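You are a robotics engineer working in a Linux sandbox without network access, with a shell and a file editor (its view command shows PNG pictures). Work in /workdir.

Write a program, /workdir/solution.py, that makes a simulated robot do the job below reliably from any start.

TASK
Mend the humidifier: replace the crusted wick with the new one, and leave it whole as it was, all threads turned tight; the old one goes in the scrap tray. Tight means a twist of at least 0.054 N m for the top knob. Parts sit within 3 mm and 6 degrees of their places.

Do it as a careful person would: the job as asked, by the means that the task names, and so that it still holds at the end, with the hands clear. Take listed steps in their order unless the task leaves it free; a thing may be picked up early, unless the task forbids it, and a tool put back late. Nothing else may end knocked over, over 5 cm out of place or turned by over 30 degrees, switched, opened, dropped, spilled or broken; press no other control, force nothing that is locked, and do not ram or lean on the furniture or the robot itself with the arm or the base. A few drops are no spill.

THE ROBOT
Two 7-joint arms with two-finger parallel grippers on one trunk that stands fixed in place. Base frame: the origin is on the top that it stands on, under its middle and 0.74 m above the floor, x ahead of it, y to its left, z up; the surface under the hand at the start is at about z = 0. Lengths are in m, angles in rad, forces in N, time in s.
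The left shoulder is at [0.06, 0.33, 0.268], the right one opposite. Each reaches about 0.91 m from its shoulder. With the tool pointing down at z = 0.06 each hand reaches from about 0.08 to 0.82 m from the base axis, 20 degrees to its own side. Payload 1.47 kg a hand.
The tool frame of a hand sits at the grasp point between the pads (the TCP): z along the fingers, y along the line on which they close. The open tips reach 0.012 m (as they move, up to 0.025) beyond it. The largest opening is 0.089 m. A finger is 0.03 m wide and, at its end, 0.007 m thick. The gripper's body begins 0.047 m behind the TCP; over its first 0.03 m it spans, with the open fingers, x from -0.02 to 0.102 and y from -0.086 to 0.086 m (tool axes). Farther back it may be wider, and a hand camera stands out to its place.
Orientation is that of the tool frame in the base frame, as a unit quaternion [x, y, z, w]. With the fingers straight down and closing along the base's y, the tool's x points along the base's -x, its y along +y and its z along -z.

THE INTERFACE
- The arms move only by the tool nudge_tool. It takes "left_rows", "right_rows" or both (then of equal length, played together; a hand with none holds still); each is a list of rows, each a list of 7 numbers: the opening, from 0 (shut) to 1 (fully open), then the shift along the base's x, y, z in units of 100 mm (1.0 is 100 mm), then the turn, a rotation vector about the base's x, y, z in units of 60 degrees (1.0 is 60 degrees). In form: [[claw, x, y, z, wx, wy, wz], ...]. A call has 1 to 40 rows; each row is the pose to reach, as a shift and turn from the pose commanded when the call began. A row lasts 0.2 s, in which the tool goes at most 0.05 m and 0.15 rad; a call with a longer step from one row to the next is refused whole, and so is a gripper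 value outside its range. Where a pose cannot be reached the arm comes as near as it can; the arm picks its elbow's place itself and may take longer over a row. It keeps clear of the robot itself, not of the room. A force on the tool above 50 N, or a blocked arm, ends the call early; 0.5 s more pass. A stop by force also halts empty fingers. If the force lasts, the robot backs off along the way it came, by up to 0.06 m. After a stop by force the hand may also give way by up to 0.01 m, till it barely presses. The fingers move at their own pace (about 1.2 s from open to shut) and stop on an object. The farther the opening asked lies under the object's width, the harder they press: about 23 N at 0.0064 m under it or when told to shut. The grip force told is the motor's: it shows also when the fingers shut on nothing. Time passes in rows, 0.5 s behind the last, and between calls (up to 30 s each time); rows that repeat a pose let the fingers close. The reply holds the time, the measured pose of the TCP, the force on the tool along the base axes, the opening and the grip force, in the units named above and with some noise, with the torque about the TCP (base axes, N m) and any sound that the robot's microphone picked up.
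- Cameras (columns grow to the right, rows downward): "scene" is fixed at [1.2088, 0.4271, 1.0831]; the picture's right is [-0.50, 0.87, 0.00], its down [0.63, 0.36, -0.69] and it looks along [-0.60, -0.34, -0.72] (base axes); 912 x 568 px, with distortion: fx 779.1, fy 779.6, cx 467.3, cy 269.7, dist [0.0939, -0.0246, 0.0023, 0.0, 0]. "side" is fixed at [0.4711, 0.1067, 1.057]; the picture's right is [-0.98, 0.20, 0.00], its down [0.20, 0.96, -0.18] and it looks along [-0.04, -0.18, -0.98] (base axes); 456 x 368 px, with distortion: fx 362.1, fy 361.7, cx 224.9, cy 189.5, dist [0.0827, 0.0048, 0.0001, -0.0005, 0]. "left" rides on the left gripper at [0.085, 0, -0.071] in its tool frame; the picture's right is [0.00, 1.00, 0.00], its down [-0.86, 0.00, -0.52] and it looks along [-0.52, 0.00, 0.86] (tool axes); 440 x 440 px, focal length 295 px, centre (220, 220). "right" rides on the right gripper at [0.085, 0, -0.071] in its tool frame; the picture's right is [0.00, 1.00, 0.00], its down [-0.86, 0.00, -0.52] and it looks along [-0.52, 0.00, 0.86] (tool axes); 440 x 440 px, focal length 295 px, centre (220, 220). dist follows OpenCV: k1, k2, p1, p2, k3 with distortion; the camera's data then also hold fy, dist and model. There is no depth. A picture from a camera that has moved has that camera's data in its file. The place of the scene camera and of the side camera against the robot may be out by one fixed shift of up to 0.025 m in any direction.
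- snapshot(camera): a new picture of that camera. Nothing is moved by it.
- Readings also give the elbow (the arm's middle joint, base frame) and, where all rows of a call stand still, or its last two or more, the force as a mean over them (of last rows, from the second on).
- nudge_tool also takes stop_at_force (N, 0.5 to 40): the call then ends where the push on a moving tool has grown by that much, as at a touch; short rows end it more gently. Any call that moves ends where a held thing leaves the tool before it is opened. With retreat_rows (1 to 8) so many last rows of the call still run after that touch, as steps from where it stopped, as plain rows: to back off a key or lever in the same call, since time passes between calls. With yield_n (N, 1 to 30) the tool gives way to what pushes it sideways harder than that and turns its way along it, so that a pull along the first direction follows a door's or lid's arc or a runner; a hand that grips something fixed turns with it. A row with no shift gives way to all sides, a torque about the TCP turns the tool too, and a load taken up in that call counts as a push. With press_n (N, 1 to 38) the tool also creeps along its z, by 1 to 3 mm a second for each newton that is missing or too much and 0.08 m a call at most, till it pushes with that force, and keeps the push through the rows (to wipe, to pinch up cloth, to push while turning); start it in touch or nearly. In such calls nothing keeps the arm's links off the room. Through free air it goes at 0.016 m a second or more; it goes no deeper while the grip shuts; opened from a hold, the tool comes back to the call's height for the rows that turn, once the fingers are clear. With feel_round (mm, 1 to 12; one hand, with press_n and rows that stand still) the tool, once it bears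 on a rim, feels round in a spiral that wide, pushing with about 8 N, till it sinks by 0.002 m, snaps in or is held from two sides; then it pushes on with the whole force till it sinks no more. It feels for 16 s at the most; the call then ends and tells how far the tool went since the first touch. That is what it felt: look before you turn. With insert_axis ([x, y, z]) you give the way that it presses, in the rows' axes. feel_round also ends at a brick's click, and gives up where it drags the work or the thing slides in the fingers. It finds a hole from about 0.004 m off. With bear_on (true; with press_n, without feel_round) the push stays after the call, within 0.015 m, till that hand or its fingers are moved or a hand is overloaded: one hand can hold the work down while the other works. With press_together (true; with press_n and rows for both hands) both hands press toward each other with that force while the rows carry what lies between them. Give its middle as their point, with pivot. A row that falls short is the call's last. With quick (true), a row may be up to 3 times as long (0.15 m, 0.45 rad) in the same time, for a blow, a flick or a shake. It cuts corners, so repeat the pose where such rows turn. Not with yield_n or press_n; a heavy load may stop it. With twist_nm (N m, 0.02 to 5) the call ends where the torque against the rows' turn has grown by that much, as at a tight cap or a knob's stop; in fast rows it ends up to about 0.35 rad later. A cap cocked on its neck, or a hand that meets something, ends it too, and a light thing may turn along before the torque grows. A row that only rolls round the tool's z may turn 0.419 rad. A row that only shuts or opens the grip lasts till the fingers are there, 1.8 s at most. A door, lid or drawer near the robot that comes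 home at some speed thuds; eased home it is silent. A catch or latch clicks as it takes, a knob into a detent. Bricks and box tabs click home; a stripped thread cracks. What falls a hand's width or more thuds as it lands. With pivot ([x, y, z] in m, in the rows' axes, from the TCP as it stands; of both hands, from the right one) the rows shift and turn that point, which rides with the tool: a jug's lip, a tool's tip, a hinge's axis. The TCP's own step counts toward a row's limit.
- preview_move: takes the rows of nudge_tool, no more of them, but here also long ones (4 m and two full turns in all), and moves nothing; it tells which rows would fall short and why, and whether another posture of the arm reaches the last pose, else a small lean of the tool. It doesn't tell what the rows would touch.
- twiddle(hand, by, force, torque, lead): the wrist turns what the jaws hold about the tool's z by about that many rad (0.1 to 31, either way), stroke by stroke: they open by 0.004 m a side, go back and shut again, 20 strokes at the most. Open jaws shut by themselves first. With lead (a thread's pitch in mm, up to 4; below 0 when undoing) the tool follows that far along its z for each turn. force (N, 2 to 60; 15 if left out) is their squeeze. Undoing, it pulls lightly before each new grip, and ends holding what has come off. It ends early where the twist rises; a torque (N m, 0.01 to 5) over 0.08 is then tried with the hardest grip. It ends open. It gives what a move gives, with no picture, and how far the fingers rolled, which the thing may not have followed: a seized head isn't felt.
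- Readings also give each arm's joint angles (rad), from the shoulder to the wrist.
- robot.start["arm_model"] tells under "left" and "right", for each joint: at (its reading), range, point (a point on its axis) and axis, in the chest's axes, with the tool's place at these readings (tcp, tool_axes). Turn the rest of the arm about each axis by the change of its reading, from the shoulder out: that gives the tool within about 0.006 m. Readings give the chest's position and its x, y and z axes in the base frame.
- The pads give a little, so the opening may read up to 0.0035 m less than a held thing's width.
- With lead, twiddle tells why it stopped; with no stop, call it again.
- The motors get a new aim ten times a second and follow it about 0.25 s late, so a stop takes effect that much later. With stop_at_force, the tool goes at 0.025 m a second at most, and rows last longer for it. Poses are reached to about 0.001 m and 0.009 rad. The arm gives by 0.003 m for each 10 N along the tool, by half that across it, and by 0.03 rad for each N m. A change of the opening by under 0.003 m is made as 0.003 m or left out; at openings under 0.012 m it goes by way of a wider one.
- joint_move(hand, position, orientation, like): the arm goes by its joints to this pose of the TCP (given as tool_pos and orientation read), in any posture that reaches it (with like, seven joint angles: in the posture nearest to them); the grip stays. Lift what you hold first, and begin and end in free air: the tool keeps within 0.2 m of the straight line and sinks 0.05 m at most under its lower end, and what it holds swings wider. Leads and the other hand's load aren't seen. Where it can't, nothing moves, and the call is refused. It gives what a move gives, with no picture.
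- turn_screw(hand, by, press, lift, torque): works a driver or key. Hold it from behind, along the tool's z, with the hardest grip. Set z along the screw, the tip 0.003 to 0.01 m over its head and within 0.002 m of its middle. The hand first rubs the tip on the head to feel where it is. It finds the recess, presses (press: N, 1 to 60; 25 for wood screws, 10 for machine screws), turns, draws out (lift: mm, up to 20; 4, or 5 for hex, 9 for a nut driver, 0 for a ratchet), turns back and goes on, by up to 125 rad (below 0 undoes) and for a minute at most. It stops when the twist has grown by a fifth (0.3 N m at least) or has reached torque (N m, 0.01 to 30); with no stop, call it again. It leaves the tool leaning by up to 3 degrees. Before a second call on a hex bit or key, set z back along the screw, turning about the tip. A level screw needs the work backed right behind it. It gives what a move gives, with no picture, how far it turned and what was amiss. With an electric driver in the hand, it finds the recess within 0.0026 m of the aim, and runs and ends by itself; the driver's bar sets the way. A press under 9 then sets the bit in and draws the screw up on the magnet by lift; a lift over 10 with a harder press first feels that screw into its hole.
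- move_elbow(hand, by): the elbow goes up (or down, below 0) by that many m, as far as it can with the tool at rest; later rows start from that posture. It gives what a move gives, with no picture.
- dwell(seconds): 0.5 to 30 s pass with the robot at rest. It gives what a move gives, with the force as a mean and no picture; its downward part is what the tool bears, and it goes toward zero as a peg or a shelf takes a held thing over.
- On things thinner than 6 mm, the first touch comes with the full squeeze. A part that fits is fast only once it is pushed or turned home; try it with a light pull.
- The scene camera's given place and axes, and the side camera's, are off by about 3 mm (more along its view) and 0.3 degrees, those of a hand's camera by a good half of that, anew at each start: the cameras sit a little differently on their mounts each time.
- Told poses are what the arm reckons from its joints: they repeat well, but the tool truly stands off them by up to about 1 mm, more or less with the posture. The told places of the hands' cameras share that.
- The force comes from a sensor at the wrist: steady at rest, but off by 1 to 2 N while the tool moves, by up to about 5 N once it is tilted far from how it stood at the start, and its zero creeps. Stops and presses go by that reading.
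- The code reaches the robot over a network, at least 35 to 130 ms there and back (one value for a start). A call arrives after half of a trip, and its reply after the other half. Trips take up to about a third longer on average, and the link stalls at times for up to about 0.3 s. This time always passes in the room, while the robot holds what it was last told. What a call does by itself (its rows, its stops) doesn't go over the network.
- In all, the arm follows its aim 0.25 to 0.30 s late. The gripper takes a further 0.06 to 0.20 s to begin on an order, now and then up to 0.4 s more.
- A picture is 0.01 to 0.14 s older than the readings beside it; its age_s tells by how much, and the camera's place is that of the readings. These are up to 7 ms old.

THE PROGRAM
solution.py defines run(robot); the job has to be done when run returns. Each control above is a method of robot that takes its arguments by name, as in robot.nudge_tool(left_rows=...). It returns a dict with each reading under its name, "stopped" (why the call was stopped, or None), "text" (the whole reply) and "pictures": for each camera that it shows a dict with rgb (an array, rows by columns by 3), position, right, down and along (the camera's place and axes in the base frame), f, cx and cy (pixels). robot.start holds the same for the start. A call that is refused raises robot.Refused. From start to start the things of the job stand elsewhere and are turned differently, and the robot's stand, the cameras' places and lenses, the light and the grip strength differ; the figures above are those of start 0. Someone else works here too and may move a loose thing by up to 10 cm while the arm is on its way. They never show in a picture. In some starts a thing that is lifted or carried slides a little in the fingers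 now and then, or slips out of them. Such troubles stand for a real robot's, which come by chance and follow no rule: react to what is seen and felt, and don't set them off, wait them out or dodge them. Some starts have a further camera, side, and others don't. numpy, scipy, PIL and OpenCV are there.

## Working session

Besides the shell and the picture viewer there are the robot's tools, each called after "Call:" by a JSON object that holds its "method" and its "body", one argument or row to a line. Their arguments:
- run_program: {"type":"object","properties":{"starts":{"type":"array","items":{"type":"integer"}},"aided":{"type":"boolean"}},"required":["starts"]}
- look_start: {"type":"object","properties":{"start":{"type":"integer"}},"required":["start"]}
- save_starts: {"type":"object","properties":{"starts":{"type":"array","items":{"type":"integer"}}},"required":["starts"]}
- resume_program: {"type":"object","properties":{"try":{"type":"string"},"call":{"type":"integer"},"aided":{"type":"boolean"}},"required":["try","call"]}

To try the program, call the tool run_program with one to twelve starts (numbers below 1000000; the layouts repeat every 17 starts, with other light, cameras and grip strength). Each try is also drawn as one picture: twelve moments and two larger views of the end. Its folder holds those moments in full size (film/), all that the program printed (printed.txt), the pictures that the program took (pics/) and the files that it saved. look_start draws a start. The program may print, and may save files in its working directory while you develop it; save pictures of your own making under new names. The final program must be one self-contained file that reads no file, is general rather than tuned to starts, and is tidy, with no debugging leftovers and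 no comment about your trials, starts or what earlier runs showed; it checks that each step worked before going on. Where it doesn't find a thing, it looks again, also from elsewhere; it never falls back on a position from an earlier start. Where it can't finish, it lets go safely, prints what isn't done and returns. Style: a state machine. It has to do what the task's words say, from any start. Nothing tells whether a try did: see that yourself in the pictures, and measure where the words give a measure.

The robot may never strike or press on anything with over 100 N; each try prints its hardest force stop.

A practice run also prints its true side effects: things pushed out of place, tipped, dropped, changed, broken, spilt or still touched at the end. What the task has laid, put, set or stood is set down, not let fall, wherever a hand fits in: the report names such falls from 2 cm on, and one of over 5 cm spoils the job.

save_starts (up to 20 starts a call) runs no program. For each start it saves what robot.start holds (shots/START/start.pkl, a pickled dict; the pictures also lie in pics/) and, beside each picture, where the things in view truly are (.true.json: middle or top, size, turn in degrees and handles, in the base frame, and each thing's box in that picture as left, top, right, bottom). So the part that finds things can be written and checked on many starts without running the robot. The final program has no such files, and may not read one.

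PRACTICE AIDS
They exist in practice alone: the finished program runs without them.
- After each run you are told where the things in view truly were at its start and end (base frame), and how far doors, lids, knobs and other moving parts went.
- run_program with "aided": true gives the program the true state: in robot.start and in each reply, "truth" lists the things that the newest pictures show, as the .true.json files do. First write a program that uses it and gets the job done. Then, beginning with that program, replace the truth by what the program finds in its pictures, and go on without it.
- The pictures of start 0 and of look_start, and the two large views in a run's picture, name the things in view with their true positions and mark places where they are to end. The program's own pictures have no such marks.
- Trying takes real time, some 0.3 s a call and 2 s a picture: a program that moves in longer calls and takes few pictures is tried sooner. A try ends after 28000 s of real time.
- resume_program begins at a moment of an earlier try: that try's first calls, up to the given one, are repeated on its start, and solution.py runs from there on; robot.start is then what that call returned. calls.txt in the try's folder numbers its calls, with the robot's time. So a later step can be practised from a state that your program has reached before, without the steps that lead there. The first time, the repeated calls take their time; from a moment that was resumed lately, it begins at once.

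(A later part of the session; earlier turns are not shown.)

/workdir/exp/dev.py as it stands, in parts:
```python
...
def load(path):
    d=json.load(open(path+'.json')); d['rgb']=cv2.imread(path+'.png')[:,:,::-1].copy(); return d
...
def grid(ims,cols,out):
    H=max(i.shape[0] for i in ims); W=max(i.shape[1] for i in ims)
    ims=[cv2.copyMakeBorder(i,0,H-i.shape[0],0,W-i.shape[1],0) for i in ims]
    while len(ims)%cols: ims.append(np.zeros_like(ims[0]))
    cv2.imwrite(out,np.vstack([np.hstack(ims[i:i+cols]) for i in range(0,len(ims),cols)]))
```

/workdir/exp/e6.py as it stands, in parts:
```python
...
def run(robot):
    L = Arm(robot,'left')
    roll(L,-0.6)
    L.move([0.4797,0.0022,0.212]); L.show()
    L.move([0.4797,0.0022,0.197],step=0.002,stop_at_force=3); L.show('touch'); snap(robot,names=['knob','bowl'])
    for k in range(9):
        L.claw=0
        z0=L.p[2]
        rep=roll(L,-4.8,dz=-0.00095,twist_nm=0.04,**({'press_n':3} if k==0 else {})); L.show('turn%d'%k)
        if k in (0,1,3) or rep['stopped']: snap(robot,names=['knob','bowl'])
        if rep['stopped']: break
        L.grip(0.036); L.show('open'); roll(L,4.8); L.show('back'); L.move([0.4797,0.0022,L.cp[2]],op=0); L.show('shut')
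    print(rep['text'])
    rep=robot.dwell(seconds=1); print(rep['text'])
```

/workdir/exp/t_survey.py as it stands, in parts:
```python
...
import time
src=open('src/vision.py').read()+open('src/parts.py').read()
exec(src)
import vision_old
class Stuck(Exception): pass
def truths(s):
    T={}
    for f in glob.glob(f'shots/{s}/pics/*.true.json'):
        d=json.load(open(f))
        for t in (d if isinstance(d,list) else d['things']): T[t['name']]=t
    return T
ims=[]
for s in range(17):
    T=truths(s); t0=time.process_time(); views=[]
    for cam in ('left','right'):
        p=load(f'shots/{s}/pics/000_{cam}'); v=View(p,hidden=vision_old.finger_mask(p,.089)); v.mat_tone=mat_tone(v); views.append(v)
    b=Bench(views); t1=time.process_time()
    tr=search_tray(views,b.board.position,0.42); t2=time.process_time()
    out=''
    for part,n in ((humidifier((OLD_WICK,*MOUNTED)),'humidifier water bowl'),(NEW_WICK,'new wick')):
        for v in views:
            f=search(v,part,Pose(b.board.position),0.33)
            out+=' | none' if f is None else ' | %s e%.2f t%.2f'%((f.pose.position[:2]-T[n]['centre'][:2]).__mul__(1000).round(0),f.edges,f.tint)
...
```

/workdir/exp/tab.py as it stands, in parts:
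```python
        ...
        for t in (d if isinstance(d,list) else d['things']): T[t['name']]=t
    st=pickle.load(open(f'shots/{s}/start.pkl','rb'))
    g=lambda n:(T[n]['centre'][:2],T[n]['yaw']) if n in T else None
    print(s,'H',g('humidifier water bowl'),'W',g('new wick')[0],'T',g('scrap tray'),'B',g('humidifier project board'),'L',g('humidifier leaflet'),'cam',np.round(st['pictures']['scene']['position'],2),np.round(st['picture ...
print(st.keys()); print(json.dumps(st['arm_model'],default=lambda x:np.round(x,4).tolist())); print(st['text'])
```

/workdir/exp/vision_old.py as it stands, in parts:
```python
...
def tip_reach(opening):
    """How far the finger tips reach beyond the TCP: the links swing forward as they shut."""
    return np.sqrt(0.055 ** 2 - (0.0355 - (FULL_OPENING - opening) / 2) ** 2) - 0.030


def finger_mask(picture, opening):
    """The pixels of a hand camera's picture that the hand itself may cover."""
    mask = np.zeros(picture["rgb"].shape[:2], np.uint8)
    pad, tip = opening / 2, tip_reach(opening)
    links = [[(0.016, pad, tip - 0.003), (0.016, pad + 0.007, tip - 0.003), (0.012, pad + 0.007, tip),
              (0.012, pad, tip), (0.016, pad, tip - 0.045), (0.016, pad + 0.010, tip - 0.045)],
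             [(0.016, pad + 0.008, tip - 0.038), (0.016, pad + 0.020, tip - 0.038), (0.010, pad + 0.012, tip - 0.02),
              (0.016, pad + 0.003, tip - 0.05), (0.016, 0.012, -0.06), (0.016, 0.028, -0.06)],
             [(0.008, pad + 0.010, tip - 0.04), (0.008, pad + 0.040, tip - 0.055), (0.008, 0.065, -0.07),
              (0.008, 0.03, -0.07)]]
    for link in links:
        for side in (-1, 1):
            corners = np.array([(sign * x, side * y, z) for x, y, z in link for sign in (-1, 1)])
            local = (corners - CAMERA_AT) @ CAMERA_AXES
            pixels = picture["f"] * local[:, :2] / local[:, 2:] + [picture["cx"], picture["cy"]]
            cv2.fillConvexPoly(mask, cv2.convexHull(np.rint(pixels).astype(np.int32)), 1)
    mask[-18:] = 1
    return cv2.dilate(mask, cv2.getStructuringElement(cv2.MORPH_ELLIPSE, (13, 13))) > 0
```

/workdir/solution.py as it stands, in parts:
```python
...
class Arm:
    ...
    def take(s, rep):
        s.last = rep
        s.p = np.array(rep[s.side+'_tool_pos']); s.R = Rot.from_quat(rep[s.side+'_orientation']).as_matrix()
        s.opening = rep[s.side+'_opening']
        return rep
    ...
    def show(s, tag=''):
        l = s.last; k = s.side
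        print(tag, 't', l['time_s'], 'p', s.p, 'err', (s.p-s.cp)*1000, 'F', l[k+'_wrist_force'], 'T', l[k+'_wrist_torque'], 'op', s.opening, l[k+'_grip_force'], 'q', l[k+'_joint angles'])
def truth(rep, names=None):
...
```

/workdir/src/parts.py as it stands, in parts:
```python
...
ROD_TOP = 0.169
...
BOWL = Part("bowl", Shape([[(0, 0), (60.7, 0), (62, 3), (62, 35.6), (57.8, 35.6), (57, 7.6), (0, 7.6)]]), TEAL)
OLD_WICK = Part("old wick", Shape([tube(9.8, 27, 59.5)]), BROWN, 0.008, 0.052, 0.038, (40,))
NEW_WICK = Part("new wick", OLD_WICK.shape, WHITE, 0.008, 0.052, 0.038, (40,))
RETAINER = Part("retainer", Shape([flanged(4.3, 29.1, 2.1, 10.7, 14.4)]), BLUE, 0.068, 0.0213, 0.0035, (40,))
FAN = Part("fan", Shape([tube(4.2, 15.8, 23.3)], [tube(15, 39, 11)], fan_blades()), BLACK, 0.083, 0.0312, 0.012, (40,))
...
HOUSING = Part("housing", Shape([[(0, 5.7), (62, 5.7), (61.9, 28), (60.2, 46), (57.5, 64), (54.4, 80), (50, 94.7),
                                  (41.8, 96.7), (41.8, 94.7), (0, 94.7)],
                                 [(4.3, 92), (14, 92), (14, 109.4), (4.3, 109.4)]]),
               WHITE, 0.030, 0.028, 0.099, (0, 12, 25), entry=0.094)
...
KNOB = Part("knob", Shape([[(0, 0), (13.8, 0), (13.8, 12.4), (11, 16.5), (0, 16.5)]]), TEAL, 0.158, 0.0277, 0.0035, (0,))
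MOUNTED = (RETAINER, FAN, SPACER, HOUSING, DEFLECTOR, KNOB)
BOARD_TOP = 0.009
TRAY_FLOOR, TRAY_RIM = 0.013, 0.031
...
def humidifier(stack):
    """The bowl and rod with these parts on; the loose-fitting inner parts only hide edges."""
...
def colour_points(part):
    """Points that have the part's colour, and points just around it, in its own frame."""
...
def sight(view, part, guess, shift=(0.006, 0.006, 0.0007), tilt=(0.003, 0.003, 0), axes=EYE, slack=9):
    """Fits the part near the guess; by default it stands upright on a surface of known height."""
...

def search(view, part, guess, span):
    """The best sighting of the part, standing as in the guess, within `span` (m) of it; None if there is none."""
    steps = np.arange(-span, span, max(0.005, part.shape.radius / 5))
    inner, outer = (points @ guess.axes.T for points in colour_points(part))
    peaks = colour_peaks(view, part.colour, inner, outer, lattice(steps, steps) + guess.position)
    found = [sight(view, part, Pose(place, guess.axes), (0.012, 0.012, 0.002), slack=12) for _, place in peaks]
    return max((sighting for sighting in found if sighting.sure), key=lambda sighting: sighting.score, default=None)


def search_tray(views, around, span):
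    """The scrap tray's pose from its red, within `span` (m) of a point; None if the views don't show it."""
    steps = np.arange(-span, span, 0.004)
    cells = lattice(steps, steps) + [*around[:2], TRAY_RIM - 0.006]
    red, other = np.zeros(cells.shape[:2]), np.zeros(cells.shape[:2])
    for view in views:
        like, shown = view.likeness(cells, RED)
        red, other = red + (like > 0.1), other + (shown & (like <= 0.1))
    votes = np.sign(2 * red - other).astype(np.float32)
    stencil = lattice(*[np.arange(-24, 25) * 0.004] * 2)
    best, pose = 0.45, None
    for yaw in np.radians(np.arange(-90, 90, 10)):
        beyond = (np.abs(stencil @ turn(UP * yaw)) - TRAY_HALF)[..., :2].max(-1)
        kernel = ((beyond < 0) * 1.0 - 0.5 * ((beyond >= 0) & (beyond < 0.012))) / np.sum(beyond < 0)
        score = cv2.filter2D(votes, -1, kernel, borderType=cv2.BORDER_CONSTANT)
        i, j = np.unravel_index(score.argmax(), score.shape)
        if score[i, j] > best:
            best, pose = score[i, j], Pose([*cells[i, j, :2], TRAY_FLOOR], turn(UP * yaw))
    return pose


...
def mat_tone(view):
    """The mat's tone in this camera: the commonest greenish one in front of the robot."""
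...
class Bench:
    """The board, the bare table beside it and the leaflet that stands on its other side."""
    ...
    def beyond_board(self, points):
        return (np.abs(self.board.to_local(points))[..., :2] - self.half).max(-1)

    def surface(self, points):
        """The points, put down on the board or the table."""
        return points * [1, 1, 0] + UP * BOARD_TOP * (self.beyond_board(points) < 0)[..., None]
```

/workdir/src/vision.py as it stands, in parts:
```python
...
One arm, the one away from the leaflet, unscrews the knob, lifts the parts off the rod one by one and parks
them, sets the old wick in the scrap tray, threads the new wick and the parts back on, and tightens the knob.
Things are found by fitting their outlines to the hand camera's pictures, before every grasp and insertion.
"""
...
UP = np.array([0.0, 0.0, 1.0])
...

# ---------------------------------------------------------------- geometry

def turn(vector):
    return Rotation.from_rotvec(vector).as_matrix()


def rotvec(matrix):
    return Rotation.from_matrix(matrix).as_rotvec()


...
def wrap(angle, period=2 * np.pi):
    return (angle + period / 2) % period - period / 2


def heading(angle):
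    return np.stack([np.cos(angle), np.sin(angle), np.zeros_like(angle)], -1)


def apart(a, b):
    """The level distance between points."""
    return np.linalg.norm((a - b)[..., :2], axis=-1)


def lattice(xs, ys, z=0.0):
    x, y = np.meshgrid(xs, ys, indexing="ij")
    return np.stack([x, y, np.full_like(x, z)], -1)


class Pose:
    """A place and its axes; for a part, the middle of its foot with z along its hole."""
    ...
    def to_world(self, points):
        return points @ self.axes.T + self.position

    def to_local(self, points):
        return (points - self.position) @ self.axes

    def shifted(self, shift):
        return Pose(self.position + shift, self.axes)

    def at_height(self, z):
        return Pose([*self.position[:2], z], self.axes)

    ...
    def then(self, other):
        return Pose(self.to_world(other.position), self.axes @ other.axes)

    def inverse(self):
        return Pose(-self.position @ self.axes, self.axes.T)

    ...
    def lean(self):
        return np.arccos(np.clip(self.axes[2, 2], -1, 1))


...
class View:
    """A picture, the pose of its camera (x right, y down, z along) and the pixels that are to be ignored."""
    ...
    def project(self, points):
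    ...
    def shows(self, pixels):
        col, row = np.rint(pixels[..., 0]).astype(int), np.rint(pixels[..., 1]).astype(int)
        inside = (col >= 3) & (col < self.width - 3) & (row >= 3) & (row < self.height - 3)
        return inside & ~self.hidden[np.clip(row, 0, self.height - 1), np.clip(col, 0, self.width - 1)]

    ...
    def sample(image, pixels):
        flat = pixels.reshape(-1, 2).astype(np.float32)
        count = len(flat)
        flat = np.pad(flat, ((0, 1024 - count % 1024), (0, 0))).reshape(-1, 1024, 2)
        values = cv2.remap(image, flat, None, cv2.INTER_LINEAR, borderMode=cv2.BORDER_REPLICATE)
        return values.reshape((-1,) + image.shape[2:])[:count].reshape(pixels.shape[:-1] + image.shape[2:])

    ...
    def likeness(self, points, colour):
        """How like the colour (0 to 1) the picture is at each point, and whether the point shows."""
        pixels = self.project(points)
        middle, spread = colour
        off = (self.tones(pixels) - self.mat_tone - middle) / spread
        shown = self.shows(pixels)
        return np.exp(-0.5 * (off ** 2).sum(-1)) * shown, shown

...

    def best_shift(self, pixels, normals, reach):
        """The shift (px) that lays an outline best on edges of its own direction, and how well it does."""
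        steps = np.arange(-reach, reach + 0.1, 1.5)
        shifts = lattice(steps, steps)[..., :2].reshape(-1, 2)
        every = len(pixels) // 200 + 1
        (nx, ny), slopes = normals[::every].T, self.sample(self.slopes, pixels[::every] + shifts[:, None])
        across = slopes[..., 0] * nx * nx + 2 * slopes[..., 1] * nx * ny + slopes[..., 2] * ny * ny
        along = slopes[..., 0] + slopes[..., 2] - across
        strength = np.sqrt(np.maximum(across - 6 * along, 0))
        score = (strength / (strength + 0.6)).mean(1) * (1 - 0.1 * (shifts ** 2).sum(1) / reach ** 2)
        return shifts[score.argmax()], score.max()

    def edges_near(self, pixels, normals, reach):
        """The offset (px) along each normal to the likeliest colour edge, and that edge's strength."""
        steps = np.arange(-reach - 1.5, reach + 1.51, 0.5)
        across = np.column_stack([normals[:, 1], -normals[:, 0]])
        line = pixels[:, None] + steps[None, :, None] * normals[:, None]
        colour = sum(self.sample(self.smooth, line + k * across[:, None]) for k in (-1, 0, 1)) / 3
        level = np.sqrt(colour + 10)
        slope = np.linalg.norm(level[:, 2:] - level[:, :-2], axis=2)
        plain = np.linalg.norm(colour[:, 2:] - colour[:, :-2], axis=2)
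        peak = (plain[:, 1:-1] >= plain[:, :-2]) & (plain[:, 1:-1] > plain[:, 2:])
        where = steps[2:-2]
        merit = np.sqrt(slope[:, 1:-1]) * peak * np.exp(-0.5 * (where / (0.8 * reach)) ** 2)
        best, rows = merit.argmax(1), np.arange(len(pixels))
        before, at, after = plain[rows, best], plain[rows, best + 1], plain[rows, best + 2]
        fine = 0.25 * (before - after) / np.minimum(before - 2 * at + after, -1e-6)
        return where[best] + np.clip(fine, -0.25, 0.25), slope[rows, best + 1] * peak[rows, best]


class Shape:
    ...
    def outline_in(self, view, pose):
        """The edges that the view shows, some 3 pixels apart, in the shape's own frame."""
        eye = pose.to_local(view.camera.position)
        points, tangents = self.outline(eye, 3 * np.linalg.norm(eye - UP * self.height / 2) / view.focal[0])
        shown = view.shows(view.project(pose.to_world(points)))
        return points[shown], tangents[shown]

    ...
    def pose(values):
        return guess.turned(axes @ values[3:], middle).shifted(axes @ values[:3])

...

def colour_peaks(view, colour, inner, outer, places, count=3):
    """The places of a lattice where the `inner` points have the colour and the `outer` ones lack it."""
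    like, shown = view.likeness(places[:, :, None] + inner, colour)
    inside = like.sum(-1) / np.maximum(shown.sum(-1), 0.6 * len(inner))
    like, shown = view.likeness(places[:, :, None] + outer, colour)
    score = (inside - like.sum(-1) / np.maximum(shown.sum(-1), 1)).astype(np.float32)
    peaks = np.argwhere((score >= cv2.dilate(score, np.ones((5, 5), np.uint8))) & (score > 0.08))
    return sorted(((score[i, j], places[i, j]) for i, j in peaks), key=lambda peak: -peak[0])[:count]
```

View /workdir/tmp/a.png

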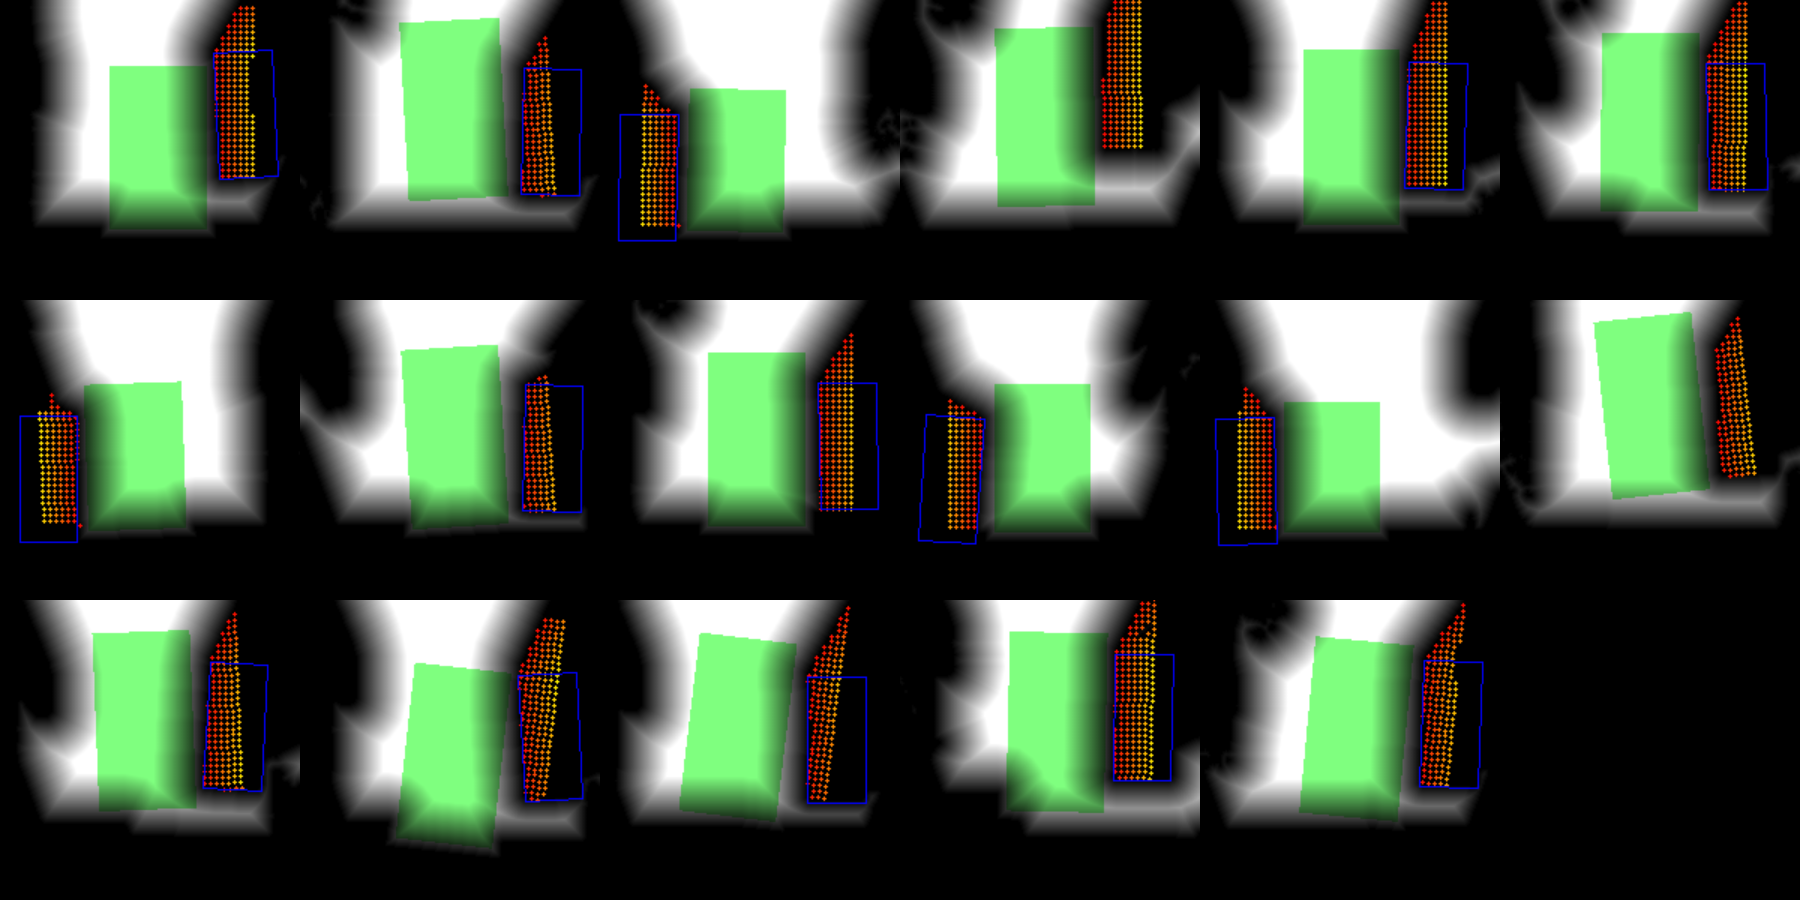

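```bash
cd /workdir && cat > exp/t_peaks.py <<'E'
exec(open('exp/t_survey.py').read().split('ims=[]')[0])
for s in (0,6,7,8,9,12,13,14,16):
    T=truths(s); part=humidifier((OLD_WICK,*MOUNTED)); c=np.array([*T['humidifier water bowl']['centre'][:2],.009])
    for cam in ('left','right'):
        p=load(f'shots/{s}/pics/000_{cam}'); v=View(p,hidden=vision_old.finger_mask(p,.089)); v.mat_tone=mat_tone(v)
        steps=np.arange(-.33,.33,.012); pk=colour_peaks(v,part.colour,*colour_points(part),lattice(steps,steps)+c)
        f=sight(v,part,Pose(c))
        print(s,cam,[(round(float(a),2),((b-c)[:2]*1000).round(0).tolist()) for a,b in pk],round(f.edges,2),round(f.tint,2))
E
python3 exp/t_peaks.py
```

```text
0 left [(0.46, [126.0, -138.0]), (0.43, [150.0, -210.0]), (0.33, [-42.0, 30.0])] 0.95 0.52
0 right [(0.42, [138.0, -246.0]), (0.41, [186.0, -270.0]), (0.36, [-18.0, -6.0])] 0.92 0.46
6 left [(0.43, [-18.0, 30.0]), (0.32, [-162.0, 270.0]), (0.29, [-42.0, 258.0])] 0.91 0.5
6 right [(0.28, [90.0, 150.0]), (0.27, [102.0, 186.0]), (0.27, [-18.0, -30.0])] 0.84 0.42
7 left [(0.35, [-42.0, 30.0]), (0.28, [66.0, -210.0]), (0.26, [114.0, -222.0])] 0.93 0.56
7 right [(0.38, [-42.0, -30.0]), (0.37, [-6.0, -6.0]), (0.36, [-162.0, -258.0])] 0.93 0.53
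8 left [(0.44, [-42.0, 54.0]), (0.32, [-30.0, -18.0])] 0.94 0.62
8 right [(0.41, [-18.0, -162.0]), (0.41, [30.0, -162.0]), (0.37, [-42.0, -30.0])] 0.93 0.51
9 left [(0.39, [-30.0, 30.0]), (0.33, [162.0, 246.0]), (0.32, [66.0, 186.0])] 0.9 0.49
9 right [(0.34, [-30.0, -30.0]), (0.3, [6.0, 90.0]), (0.25, [78.0, 150.0])] 0.85 0.53
12 left [(0.41, [-42.0, -42.0]), (0.29, [-18.0, 18.0]), (0.28, [-102.0, -30.0])] 0.92 0.87
12 right [(0.41, [-18.0, -6.0]), (0.37, [-222.0, -174.0]), (0.37, [-78.0, -30.0])] 0.95 0.68
13 left [(0.43, [138.0, -126.0]), (0.4, [-18.0, 42.0]), (0.3, [186.0, -162.0])] 0.92 0.55
13 right [(0.41, [-42.0, -18.0]), (0.4, [114.0, -174.0]), (0.35, [150.0, -186.0])] 0.95 0.46
14 left [(0.36, [-54.0, 18.0]), (0.35, [42.0, -210.0]), (0.33, [-18.0, 6.0])] 0.92 0.55
14 right [(0.43, [18.0, -246.0]), (0.42, [-66.0, -246.0]), (0.4, [-6.0, -18.0])] 0.94 0.72
16 left [(0.37, [-18.0, 18.0])] 0.94 0.55
16 right [(0.42, [-42.0, -30.0]), (0.4, [54.0, -258.0]), (0.38, [150.0, -270.0])] 0.94 0.47
```

```bash
cd /workdir && python3 - <<'E'
s=open('src/vision.py').read()
a=s.index("    def best_shift("); b=s.index("    def edges_near(")
s=s[:a]+'''    def edge_match(self, pixels, normals):
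        """How well each set of pixels (last axes: point, xy) lies on edges with these normals."""
        (nx, ny), slopes = normals.T, self.sample(self.slopes, pixels)
        across = slopes[..., 0] * nx * nx + 2 * slopes[..., 1] * nx * ny + slopes[..., 2] * ny * ny
        along = slopes[..., 0] + slopes[..., 2] - across
        strength = np.sqrt(np.maximum(across - 6 * along, 0)) * self.shows(pixels)
        return (strength / (strength + 0.6)).mean(-1)

    def best_shift(self, pixels, normals, reach):
        """The shift (px) that lays an outline best on the edges, and how well it does."""
        steps = np.arange(-reach, reach + 0.1, 1.5)
        shifts = lattice(steps, steps)[..., :2].reshape(-1, 2)
        every = len(pixels) // 200 + 1
        score = self.edge_match(pixels[::every] + shifts[:, None], normals[::every])
        score *= 1 - 0.1 * (shifts ** 2).sum(1) / reach ** 2
        return shifts[score.argmax()], score.max()

'''+s[b:]
a=s.index("def colour_peaks(")
s=s[:a]+'''def colour_peaks(view, colour, inner, outer, places, allowed, count=4):
    """The places of a lattice where the `inner` points have the colour and the `outer` ones lack it."""
    like, shown = view.likeness(places[:, :, None] + inner, colour)
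    inside = like.sum(-1) / np.maximum(shown.sum(-1), 0.6 * len(inner))
    like, shown = view.likeness(places[:, :, None] + outer, colour)
    score = ((inside - like.sum(-1) / np.maximum(shown.sum(-1), 1)) * allowed).astype(np.float32)
    rows, cols = np.nonzero((score >= cv2.dilate(score, np.ones((7, 7), np.uint8))) & (score > 0.08))
    return places[rows, cols][np.argsort(-score[rows, cols])[:count]]


def slide_onto_edges(view, shape, guess, span):
    """The guess, shifted level by up to `span` (m) to where its outline lies best on the picture's edges."""
    points, tangents = shape.outline_in(view, guess)
    if len(points) < 12:
        return guess
    every = len(points) // 120 + 1
    points = guess.to_world(points[::every])
    _, normals = view.normals(points, tangents[::every] @ guess.axes.T)
    steps = np.arange(-span, span, max(2 * np.linalg.norm(guess.position - view.camera.position) / view.focal[0],
                                       span / 22))
    shifts = lattice(steps, steps).reshape(-1, 3)
    return guess.shifted(shifts[view.edge_match(view.project(points + shifts[:, None]), normals).argmax()])
'''
open('src/vision.py','w').write(s)
s=open('src/parts.py').read()
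a=s.index("def search(view"); b=s.index("def search_tray(")
s=s[:a]+'''def search(view, part, guess, span, allowed):
    """The best sighting of the part, standing as in the guess within `span` (m) of it; None if there is none."""
    steps = np.arange(-span, span, max(0.005, part.shape.radius / 5))
    places = lattice(steps, steps) + guess.position
    inner, outer = (points @ guess.axes.T for points in colour_points(part))
    found = []
    for place in colour_peaks(view, part.colour, inner, outer, places, allowed(places)):
        near = slide_onto_edges(view, part.shape, Pose(place, guess.axes), 0.8 * part.shape.radius + 0.006)
        found.append(sight(view, part, near, (0.008, 0.008, 0.003), slack=6))
    found = [seen for seen in found if seen.sure and seen.edges > 0.65 and allowed(seen.pose.position)]
    return max(found, key=lambda seen: seen.score, default=None)


def search_all(views, *where):
    """Searches several views, and believes the sighting that most of them agree on."""
    found = [seen for seen in (search(view, *where) for view in views) if seen]
    return max(found, default=None, key=lambda seen: seen.score + sum(
        other.score for other in found if apart(other.pose.position, seen.pose.position) < 0.015))


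'''+s[b:]
s=s.replace('''    def surface(self''','''    def on_board(self, points):
        return self.beyond_board(points) < 0

    def open_at(self, points):
        """Whether a thing could lie there: anywhere but in the leaflet."""
        return self.free_side * self.board.to_local(points)[..., 1] > -self.half[1] - 0.03

    def surface(self''').replace("(self.beyond_board(points) < 0)[..., None]","self.on_board(points)[..., None]")
open('src/parts.py','w').write(s)
E
sed -i 's/Pose(b.board.position),0.33)/Pose(b.board.position),0.33,b.on_board)/' exp/t_survey.py; python3 exp/t_survey.py | cut -d'|' -f2-
```

```text
 [0. 1.] e0.94 t0.51 | [-2.  0.] e0.92 t0.46 | none | [-2.  0.] e0.88 t0.68 t 0.30 0.05 0.54
 [-1.  5.] e0.93 t0.69 | [-3. -5.] e0.92 t0.61 | [0. 1.] e0.93 t0.67 | [-0. -5.] e0.83 t0.61 t 0.17 0.04 0.51
 [ 2. -1.] e0.88 t0.41 | [-0. -1.] e0.85 t0.38 | [ 3. -1.] e0.96 t0.65 | [2. 2.] e0.88 t0.56 t 0.19 0.05 0.58
 [2. 1.] e0.94 t0.49 | [-3. -3.] e0.92 t0.63 | [-2.  7.] e0.67 t0.48 | [-2. -3.] e0.87 t0.66 t 0.22 0.05 0.56
 [-3. -1.] e0.89 t0.85 | [ 0. -2.] e0.95 t0.69 | [-0. -2.] e0.92 t0.54 | none t 0.17 0.04 0.54
 [-2.  1.] e0.89 t0.75 | [0. 1.] e0.94 t0.72 | [ 0. -1.] e0.78 t0.49 | [2. 1.] e0.88 t0.51 t 0.18 0.04 0.55
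 [-1. -1.] e0.90 t0.50 | [-1. -2.] e0.84 t0.42 | [ 3. -1.] e0.91 t0.66 | [-1. -3.] e0.96 t0.58 t 0.21 0.04 0.57
 [-4. -0.] e0.93 t0.56 | [1. 0.] e0.93 t0.53 | [-3. -1.] e0.97 t0.59 | [2. 1.] e0.92 t0.43 t 0.19 0.05 0.59
 [1. 2.] e0.94 t0.62 | [-1. -2.] e0.94 t0.51 | none | [-2. -1.] e0.92 t0.40 t 0.17 0.05 0.54
 [-1.  1.] e0.89 t0.49 | [-5.  1.] e0.85 t0.53 | [ 2. -1.] e0.97 t0.54 | [-1.  2.] e0.94 t0.47 t 0.22 0.05 0.61
 [1. 3.] e0.92 t0.40 | [1. 1.] e0.83 t0.40 | [3. 3.] e0.95 t0.57 | [2. 3.] e0.99 t0.60 t 0.19 0.05 0.58
 [-1.  6.] e0.95 t0.65 | [-4.  2.] e0.95 t0.69 | [2. 4.] e0.84 t0.59 | [-3.  1.] e0.96 t0.45 t 0.21 0.05 0.55
 [-2.  0.] e0.95 t0.86 | [-1. -2.] e0.94 t0.68 | [-1.  1.] e0.87 t0.40 | [2. 1.] e0.88 t0.36 t 0.18 0.05 0.58
 [-0.  1.] e0.93 t0.55 | [-0.  1.] e0.95 t0.47 | [1. 1.] e0.92 t0.51 | none t 0.19 0.05 0.60
 [-2. -2.] e0.92 t0.55 | [ 3. -0.] e0.94 t0.72 | [-1. -3.] e0.97 t0.52 | [4. 1.] e0.91 t0.55 t 0.23 0.05 0.54
 [-4. -2.] e0.91 t0.56 | [ 1. -3.] e0.94 t0.53 | [-4. -4.] e0.91 t0.81 | [ 2. -3.] e0.93 t0.61 t 0.18 0.05 0.57
 [0. 2.] e0.95 t0.55 | [ 2. -1.] e0.94 t0.47 | none | [ 3. -1.] e0.87 t0.64 t 0.19 0.05 0.45
```

```bash
cd /workdir && python3 - <<'E'
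s=open('src/vision.py').read()
s=s.replace('''

# ---------------------------------------------------------------- geometry''','''

class Stuck(Exception):
    """The job can't go on."""


class Slipped(Exception):
    """The part is no longer in the hand."""


class Moved(Exception):
    """Something isn't where the plan had it, so the step is to be planned again."""


# ---------------------------------------------------------------- geometry''')
open('src/vision.py','w').write(s)
E
cat > src/hand.py <<'E'


# ---------------------------------------------------------------- the hand

CAMERA = Pose([0.085, 0.0, -0.0705], np.array([[0.0, -0.856, -0.517], [1.0, 0.0, 0.0], [0.0, -0.517, 0.856]]))
FULL_OPENING = 0.089
ROW_TURN, ROW_ROLL = 0.14, 0.41


def tool_axes(azimuth, tilt=0.0):
    """Fingers down, leaning by `tilt` toward `azimuth`, with the camera behind them."""
    z = np.sin(tilt) * heading(azimuth) - np.cos(tilt) * UP
    y = heading(azimuth + np.pi / 2)
    return np.column_stack([np.cross(y, z), y, z])


def azimuth_of(tool):
    return np.arctan2(-tool.axes[0, 1], tool.axes[1, 1])


def tilt_of(tool):
    return np.pi - tool.lean


def tip_reach(opening):
    """How far the finger tips reach beyond the TCP: the links swing forward as they shut."""
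    return np.sqrt(0.055 ** 2 - (0.0355 - (FULL_OPENING - opening) / 2) ** 2) - 0.030


def finger_mask(picture, opening):
    """The pixels of a hand camera's picture that the hand itself may cover."""
    mask = np.zeros(picture["rgb"].shape[:2], np.uint8)
    pad, tip = opening / 2, tip_reach(opening)
    links = [[(0.016, pad, tip - 0.003), (0.016, pad + 0.007, tip - 0.003), (0.012, pad + 0.007, tip),
              (0.012, pad, tip), (0.016, pad, tip - 0.045), (0.016, pad + 0.010, tip - 0.045)],
             [(0.016, pad + 0.008, tip - 0.038), (0.016, pad + 0.020, tip - 0.038), (0.010, pad + 0.012, tip - 0.02),
              (0.016, pad + 0.003, tip - 0.05), (0.016, 0.012, -0.06), (0.016, 0.028, -0.06)],
             [(0.008, pad + 0.010, tip - 0.04), (0.008, pad + 0.040, tip - 0.055), (0.008, 0.065, -0.07),
              (0.008, 0.03, -0.07)]]
    for link in links:
        for side in (-1, 1):
            local = CAMERA.to_local(np.array([(sign * x, side * y, z) for x, y, z in link for sign in (-1, 1)]))
            pixels = picture["f"] * local[:, :2] / local[:, 2:] + [picture["cx"], picture["cy"]]
            cv2.fillConvexPoly(mask, cv2.convexHull(np.rint(pixels).astype(np.int32)), 1)
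    mask[-18:] = 1
    return cv2.dilate(mask, cv2.getStructuringElement(cv2.MORPH_ELLIPSE, (13, 13))) > 0


@lru_cache(maxsize=None)
def hand_spheres(opening):
    """The hand as spheres (x, y, z, radius) in the tool frame; the wrist link may stand on any side."""
    pad, tip = opening / 2, tip_reach(opening)
    half = [(x, pad + 0.004, tip - back, 0.007) for x in (-0.008, 0.008) for back in (0.007, 0.02, 0.033)]
    half += [(0, pad + 0.014, tip - 0.045, 0.016), (0, pad / 2 + 0.04, -0.055, 0.024), (0, 0.025, -0.085, 0.038),
             (0.09, 0.01, -0.08, 0.02), (0.065, 0.008, -0.11, 0.022)]
    middle = [(-0.04, 0, -0.1, 0.022), (0, 0, -0.13, 0.052), (0, 0, -0.18, 0.05), (0, 0, -0.23, 0.05)]
    wrist = [(0.076 * np.cos(a), 0.076 * np.sin(a), -0.247, 0.055) for a in np.arange(8) * np.pi / 4]
    return np.array(half + [(x, -y, z, r) for x, y, z, r in half] + middle + wrist)


def placed_spheres(tool, opening):
    spheres = hand_spheres(opening)
    return np.column_stack([tool.to_world(spheres[:, :3]), spheres[:, 3]])


def clearance(spheres, posts):
    """The least gap between spheres (x, y, z, radius) and upright cylinders (x, y, radius, top)."""
    beside = np.maximum(apart(spheres[:, None], posts) - posts[:, 2], 0)
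    above = np.maximum(spheres[:, 2, None] - posts[:, 3], 0)
    return (np.hypot(beside, above) - spheres[:, 3, None]).min(initial=1.0)


class Hand:
    """One arm: its readings, the pose it was last told (`aim`), its camera and its moves."""

    REACH = 0.64

    def __init__(self, robot, side):
        self.robot, self.side = robot, side
        self.sign = 1 if side == "left" else -1
        model = robot.start["arm_model"][side]
        self.shoulder = np.add(robot.start["chest position"], model["point"][1])
        self.roll_sign = np.sign(model["axis"][6][2])
        self.camera, self.mat_tone, self.claw = CAMERA, None, 1.0
        self.note(robot.start)
        self.aim = self.pose

    def note(self, reply):
        self.reply = reply
        self.pose = Pose(self.read("tool_pos"), Rotation.from_quat(self.read("orientation")).as_matrix())
        self.opening = float(self.read("opening"))

    def read(self, name):
        return np.array(self.reply[f"{self.side}_{name}"], float)

    def look(self, picture=None):
        picture = picture or self.robot.snapshot(camera=self.side)["pictures"][self.side]
        view = View(picture, self.pose.then(self.camera), finger_mask(picture, self.opening), self.mat_tone)
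        if self.mat_tone is None:
            self.mat_tone = view.mat_tone = mat_tone(view)
        return view

    def bearing(self, point):
        return np.arctan2(*(point - self.shoulder)[1::-1])

    def swing(self, tool):
        """The hand's azimuth against the arm's bearing; the wrist's range ends near 0 and near a full turn."""
        return self.sign * (azimuth_of(tool) - self.bearing(tool.position)) % (2 * np.pi)

    def azimuth_at(self, point, swing):
        return self.bearing(point) + self.sign * swing

    def spare(self, tool):
        """How much reach (m) the arm has left at this pose, outward or inward."""
        x, y, z = tool.to_local(self.shoulder) + 0.247 * UP
        span = np.hypot(np.hypot(x, y) - 0.076, z)
        return min(self.REACH - span, span - 0.16)

    def line(self, start, end, step):
        """Poses from start to end, one a row, turning the way that keeps the wrist in its range."""
        spin = self.sign * (self.swing(end) - self.swing(start))
        spin += wrap(self.bearing(end.position) - self.bearing(start.position))
        rest, shift = rotvec(turn(-UP * spin) @ end.axes @ start.axes.T), end.position - start.position
        count = int(np.ceil(max(np.linalg.norm(shift) / step, np.linalg.norm(UP * spin + rest) / ROW_TURN, 1)))
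        return [Pose(start.position + t * shift, turn(t * spin * UP) @ turn(t * rest) @ start.axes)
                for t in np.arange(1, count + 1) / count]

    def row(self, shift, rotation):
        return [self.claw, *(10 * shift).tolist(), *(rotation / np.radians(60)).tolist()]

    def rows(self, poses):
        return [self.row(p.position - self.aim.position, rotvec(p.axes @ self.aim.axes.T)) for p in poses]

    def nudge(self, rows, end, **options):
        """Plays the rows; returns why they stopped early, or None."""
        self.note(self.robot.nudge_tool(**{f"{self.side}_rows": rows}, **options))
        stopped = self.reply["stopped"]
        if stopped or "press_n" in options:
            end = end.at_height(self.pose.position[2])
        astray = (np.linalg.norm(end.position - self.pose.position) > 0.003
                  or np.linalg.norm(rotvec(end.axes @ self.pose.axes.T)) > 0.02)
        self.aim = self.pose if astray or (stopped and "twist_nm" in options) else end
        return stopped

    def move(self, *legs, opening=None, **options):
        """Goes along legs of (pose, metres a row); returns why it stopped early, or None."""
        if opening is not None:
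            self.claw = min(opening / FULL_OPENING, 1.0)
        poses = []
        for end, step in legs:
            poses += self.line(poses[-1] if poses else self.aim, end, step)
        while poses:
            turned = [np.linalg.norm(rotvec(p.axes @ self.aim.axes.T)) > 2.8 for p in poses[:40]]
            count = turned.index(True) if any(turned) else len(turned)
            stopped = self.nudge(self.rows(poses[:count]), poses[count - 1], **options)
            if stopped:
                return stopped
            poses = poses[count:]
        return None

    def grip(self, opening):
        self.move((self.aim, 1), opening=opening)

    def roll(self, angle, rise=0.0, per_row=ROW_ROLL, about=None, opening=None, **options):
        """Turns the upright hand anticlockwise from above, about itself or a point; opens first if asked."""
        rows = []
        if opening is not None:
            self.claw = opening / FULL_OPENING
            rows.append(self.row(np.zeros(3), np.zeros(3)))
        about = self.aim.position if about is None else about
        count = int(np.ceil(abs(angle) / per_row)) or 1
        for t in np.arange(1, count + 1) / count:
            end = self.aim.turned(UP * angle * t, about).shifted(UP * rise * t)
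            rows.append(self.row(end.position - self.aim.position, UP * angle * t))
        return self.nudge(rows, end, **options)

    def roll_room(self, way, limit=2.4):
        """The roll (rad, anticlockwise from above) that is left to the wrist in this direction."""
        return way * limit - self.roll_sign * self.read("joint angles")[6]

    def reaches(self, *poses):
        """Asks the robot whether it can go through these poses from here."""
        return "every row is in reach" in self.robot.preview_move(**{f"{self.side}_rows": self.rows(poses)})

    def weight(self):
        """The downward pull (N) on the hand, at rest."""
        self.note(self.robot.dwell(seconds=0.5))
        return -self.read("wrist_force")[2]
E
cat > src/plan.py <<'E'


# ---------------------------------------------------------------- planning

SWINGS = np.radians([45, 58, 35, 72, 88, 105, 125, 150, 25])
CRUISE = 0.197
SPARE_OPENING = 0.016


def open_for(part):
    return part.width + SPARE_OPENING


def intended_hold(part, degrees):
    """The part's pose in the tool frame when the hand takes it with this lean."""
    axes = tool_axes(0.0, np.radians(degrees))
    corner = np.array([0.011 * degrees / 40 - 0.015, 0, part.grip])
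    return Pose(corner - axes @ [0.015, 0, tip_reach(part.width)], axes).inverse()


def tool_for(hold, place, azimuth):
    """The tool pose, heading along `azimuth`, at which the held part stands upright on `place`."""
    tool = hold.inverse()
    return Pose(place, turn(UP * (azimuth - azimuth_of(tool)))).then(tool)


def post(part, pose):
    """An upright cylinder (x, y, radius, top) round the part."""
    hull = pose.to_world(part.shape.hull())
    middle = (hull.min(0) + hull.max(0)) / 2
    return [*middle[:2], apart(hull, middle).max(), hull[:, 2].max()]


class World:
    """Where everything is believed to be, and where the hand has room to work."""

    def __init__(self, hand, bench, base, tray, wick):
        self.hand, self.bench, self.base, self.tray = hand, bench, base, tray
        self.stack = (OLD_WICK, *MOUNTED)
        self.lying = {NEW_WICK: wick}

    def seat(self, part):
        return self.base.position * [1, 1, 0] + UP * (BOARD_TOP + part.seat)

    def posts(self, *without):
        """Everything that the hand has to keep clear of, but for the things named."""
        posts = [post(part, pose) for part, pose in self.lying.items() if part not in without]
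        if BOWL not in without:
            posts += [post(part, Pose(self.seat(part))) for part in (BOWL, *self.stack)]
            posts.append([*self.base.position[:2], 0.005, BOARD_TOP + ROD_TOP])
        if "tray" not in without:
            corners = self.tray.to_world(lattice([-0.03, 0.03], [-0.02, 0.02]).reshape(-1, 3))
            posts += [[x, y, 0.048, TRAY_RIM] for x, y, _ in corners]
        return np.vstack([np.reshape(posts, (-1, 4)), self.bench.leaflet])

    def stances(self, part, hold, place, posts, first=None, top=CRUISE):
        """Tool poses that have the part on `place` and can lift it to `top`, as (cost, pose), best first."""
        azimuths = ([] if first is None else [first]) + [self.hand.azimuth_at(place, swing) for swing in SWINGS]
        options = []
        for rank, azimuth in enumerate(azimuths):
            tool = tool_for(hold, place, azimuth)
            spare = min(self.hand.spare(tool), self.hand.spare(tool.shifted(UP * (top - place[2]))))
            if spare > 0 and 0.3 < self.hand.swing(tool) < 3:
                gap = clearance(placed_spheres(tool, open_for(part)), posts)
                cost = 0.002 * rank + max(0, 0.025 - gap) + 0.5 * max(0, 0.02 - spare)
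                if gap > 0.003:
                    options.append((cost - 0.02 * (azimuth is first), tool))
        return sorted(options, key=lambda option: option[0])

    def rod_tilts(self, part):
        """The leans with which the part can be taken off or put on the rod, best first."""
        options = {tilt: self.stances(part, intended_hold(part, tilt), self.seat(part), self.posts(BOWL, part))
                   for tilt in part.tilts}
        return sorted((tilt for tilt in options if options[tilt]), key=lambda tilt: options[tilt][0][0] + tilt * 4e-4)

    def needed_room(self, part):
        """The room that the hand will need for the wicks, as spheres."""
        jobs = [(self.seat(OLD_WICK), self.posts(BOWL, part)), (self.tray.position, self.posts("tray", part))]
        if NEW_WICK in self.lying:
            jobs.append((self.lying[NEW_WICK].position, self.posts(NEW_WICK, part)))
        best = [self.stances(OLD_WICK, intended_hold(OLD_WICK, 40), *job)[:1] for job in jobs]
        return np.vstack([np.zeros((0, 4))] + [placed_spheres(tool, open_for(OLD_WICK)) for _, tool in sum(best, [])])

    def free_spot(self, part, holds, posts, room):
        """A place near the humidifier where the part can stand and be handled with each of these holds."""
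        radius = part.shape.radius
        spots, to_edge = self.bench.surface(self.bench.cells[::3, ::3]), self.bench.to_edge[::3, ::3]
        flat = np.abs(self.bench.beyond_board(spots)) > radius + 0.014
        usable = flat & (self.bench.on_board(spots) | (to_edge > radius + 0.03)) & self.bench.open_at(spots)
        spots, to_edge = spots[usable], to_edge[usable]
        gap = (apart(spots[:, None], posts) - posts[:, 2]).min(1) - radius
        cost = apart(spots, self.base.position) + 2 * np.maximum(0, 0.05 - gap) + 2 * np.maximum(0, 0.12 - to_edge)
        order = [i for i in np.argsort(cost) if gap[i] > 0.018]
        for margin, limit in ((0.02, 0.008), (0.008, 0.02), (-1, 1)):
            for spot in spots[order]:
                if clearance(room, np.array([[*spot[:2], radius, spot[2] + part.shape.height]])) < margin:
                    continue
                options = [self.stances(part, hold, spot, posts) for hold in holds]
                if all(options) and max(option[0][0] for option in options) < limit:
                    return spot, options[0][0][1]
        return None

    def parking_spot(self, part, holds):
        """A spot for the held part that leaves room for the parts still to come off."""
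        posts, room = self.posts(part), self.needed_room(part)
        to_come = self.stack if OLD_WICK in self.stack else ()
        for other in (RETAINER, FAN, HOUSING):
            if other is part:
                break
            tilts = self.rod_tilts(other) if other in to_come else []
            found = tilts and self.free_spot(other, [intended_hold(other, tilts[0])], posts, room)
            if found:
                posts = np.vstack([posts, post(other, Pose(found[0]))])
                room = np.vstack([room, placed_spheres(found[1], open_for(other))])
        found = self.free_spot(part, holds, posts, room) or self.free_spot(part, holds, self.posts(part), room[:0])
        if not found:
            raise Stuck(f"there is no room to set the {part.name} down")
        return found[0]

    def knob_spare(self, point):
        """The reach that the arm has left when it turns the knob of a humidifier standing there."""
        place = point * [1, 1, 0] + UP * CRUISE
        return self.hand.spare(tool_for(intended_hold(KNOB, 0), place, 0.0))

    def clear_way(self, goal):
        """The least gap to other things as the humidifier goes straight to the goal."""
        way, posts = np.linspace(self.base.position, goal, 8)[1:], self.posts(BOWL)
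        return (apart(way[:, None], posts) - posts[:, 2]).min() - BOWL.shape.radius

    def work_spot(self):
        """The nearest place on the board where the arm can turn the knob with ease."""
        steps = np.arange(-0.2, 0.2, 0.01)
        spots = (lattice(steps, steps) + self.seat(BOWL)).reshape(-1, 3)
        spots = spots[self.bench.beyond_board(spots) < -BOWL.shape.radius - 0.012]
        options = [(apart(spot, self.base.position) + 3 * max(0, 0.04 - self.clear_way(spot)), tuple(spot))
                   for spot in spots if self.knob_spare(spot) > 0.03 and self.clear_way(spot) > 0.01]
        if not options:
            raise Stuck("the knob is out of reach")
        return np.array(min(options)[1])
E
cat > build.sh <<'E'
#!/bin/bash
cd /workdir
cat src/vision.py src/parts.py src/hand.py src/plan.py src/job.py > solution.py
if [ "$1" = dev ]; then cat exp/devlog.py >> solution.py; fi
E
chmod +x build.sh
cat > exp/t_plan.py <<'E'
from dev import *
import time
exec(''.join(open(f'src/{n}.py').read() for n in ('vision','parts','hand','plan')))
def truths(s):
    T={}
    for f in glob.glob(f'shots/{s}/pics/*.true.json'):
        d=json.load(open(f))
        for t in (d if isinstance(d,list) else d['things']): T[t['name']]=t
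    return T
ims=[]
for s in range(17):
    T=truths(s); rb=type('R',(),{'start':pickle.load(open(f'shots/{s}/start.pkl','rb'))})
    hands={1:Hand(rb,'left'),-1:Hand(rb,'right')}; views=[h.look(rb.start['pictures'][h.side]) for h in hands.values()]
    b=Bench(views); h=hands[b.free_side]; t0=time.process_time()
    w=World(h,b,Pose([*T['humidifier water bowl']['centre'][:2],.009]),search_tray(views,b.board.position,.42),Pose([*T['new wick']['centre'][:2],.009]))
    out='%d spare %.3f'%(s,w.knob_spare(w.base.position)); S=400
    im=np.full((400,400,3),60,np.uint8); im[:]=cv2.resize(np.dstack([(b.to_edge>0)*90+30]*3).astype(np.uint8),(400,400)); im[cv2.resize(b.on_board(b.cells).astype(np.uint8),(400,400))>0]=(70,110,70)
    P=lambda p:(int((p[1]+.5)*S),int(p[0]*S))
    if w.knob_spare(w.base.position)<0.012:
        g=w.work_spot(); cv2.line(im,P(w.base.position),P(g),(0,255,255),2); out+=' shift %.3f'%apart(g,w.base.position); w.base=Pose(g)
    def show(tool,col):
        cv2.line(im,P(tool.position),P(tool.to_world(np.array([.09,0,-.08]))),col,2); return '%d'%np.degrees(h.swing(tool))
    for part in MOUNTED[::-1]:
        tl=w.rod_tilts(part)
        if not tl: out+=' NO '+part.name; w.stack=w.stack[:-1]; continue
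        hold=intended_hold(part,tl[0]); st=w.stances(part,hold,w.seat(part),w.posts(BOWL)); w.stack=w.stack[:-1]
        spot=w.parking_spot(part,[hold]); s2=w.stances(part,hold,spot,w.posts(part)); w.lying[part]=Pose(spot)
        out+=' | %s t%d %d>%s d%.2f'%(part.name[:3],tl[0],np.degrees(h.swing(st[0][1])),show(s2[0][1],(255,0,255)),apart(spot,w.base.position))
    hold=intended_hold(OLD_WICK,40)
    for n,pl,po in (('rod',w.seat(OLD_WICK),w.posts(BOWL)),('tray',w.tray.position,w.posts('tray')),('new',w.lying[NEW_WICK].position,w.posts(NEW_WICK))):
        st=w.stances(OLD_WICK,hold,pl,po); out+=' | %s %s'%(n,show(st[0][1],(0,255,0))+' c%.3f'%st[0][0] if st else 'NONE')
    for x,y,r,t in w.posts(): cv2.circle(im,P((x,y)),int(r*S),(255,255-int(t*900),0),1)
    print(out,'t%.1f'%(time.process_time()-t0)); im=im[::-1,::-1].copy(); cv2.putText(im,str(s),(5,20),0,.7,(0,255,255),2); ims.append(im[60:,20:380])
grid(ims,5,'tmp/a.png')
E
python3 exp/t_plan.py
```

```text
Traceback (most recent call last):
  File "/workdir/exp/t_plan.py", line 27, in <module>
    spot=w.parking_spot(part,[hold]); s2=w.stances(part,hold,spot,w.posts(part)); w.lying[part]=Pose(spot)
  File "<string>", line 903, in parking_spot
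  File "<string>", line 883, in free_spot
  File "<string>", line 54, in apart
ValueError: operands could not be broadcast together with shapes (1219,1,3) (180,4) 
```

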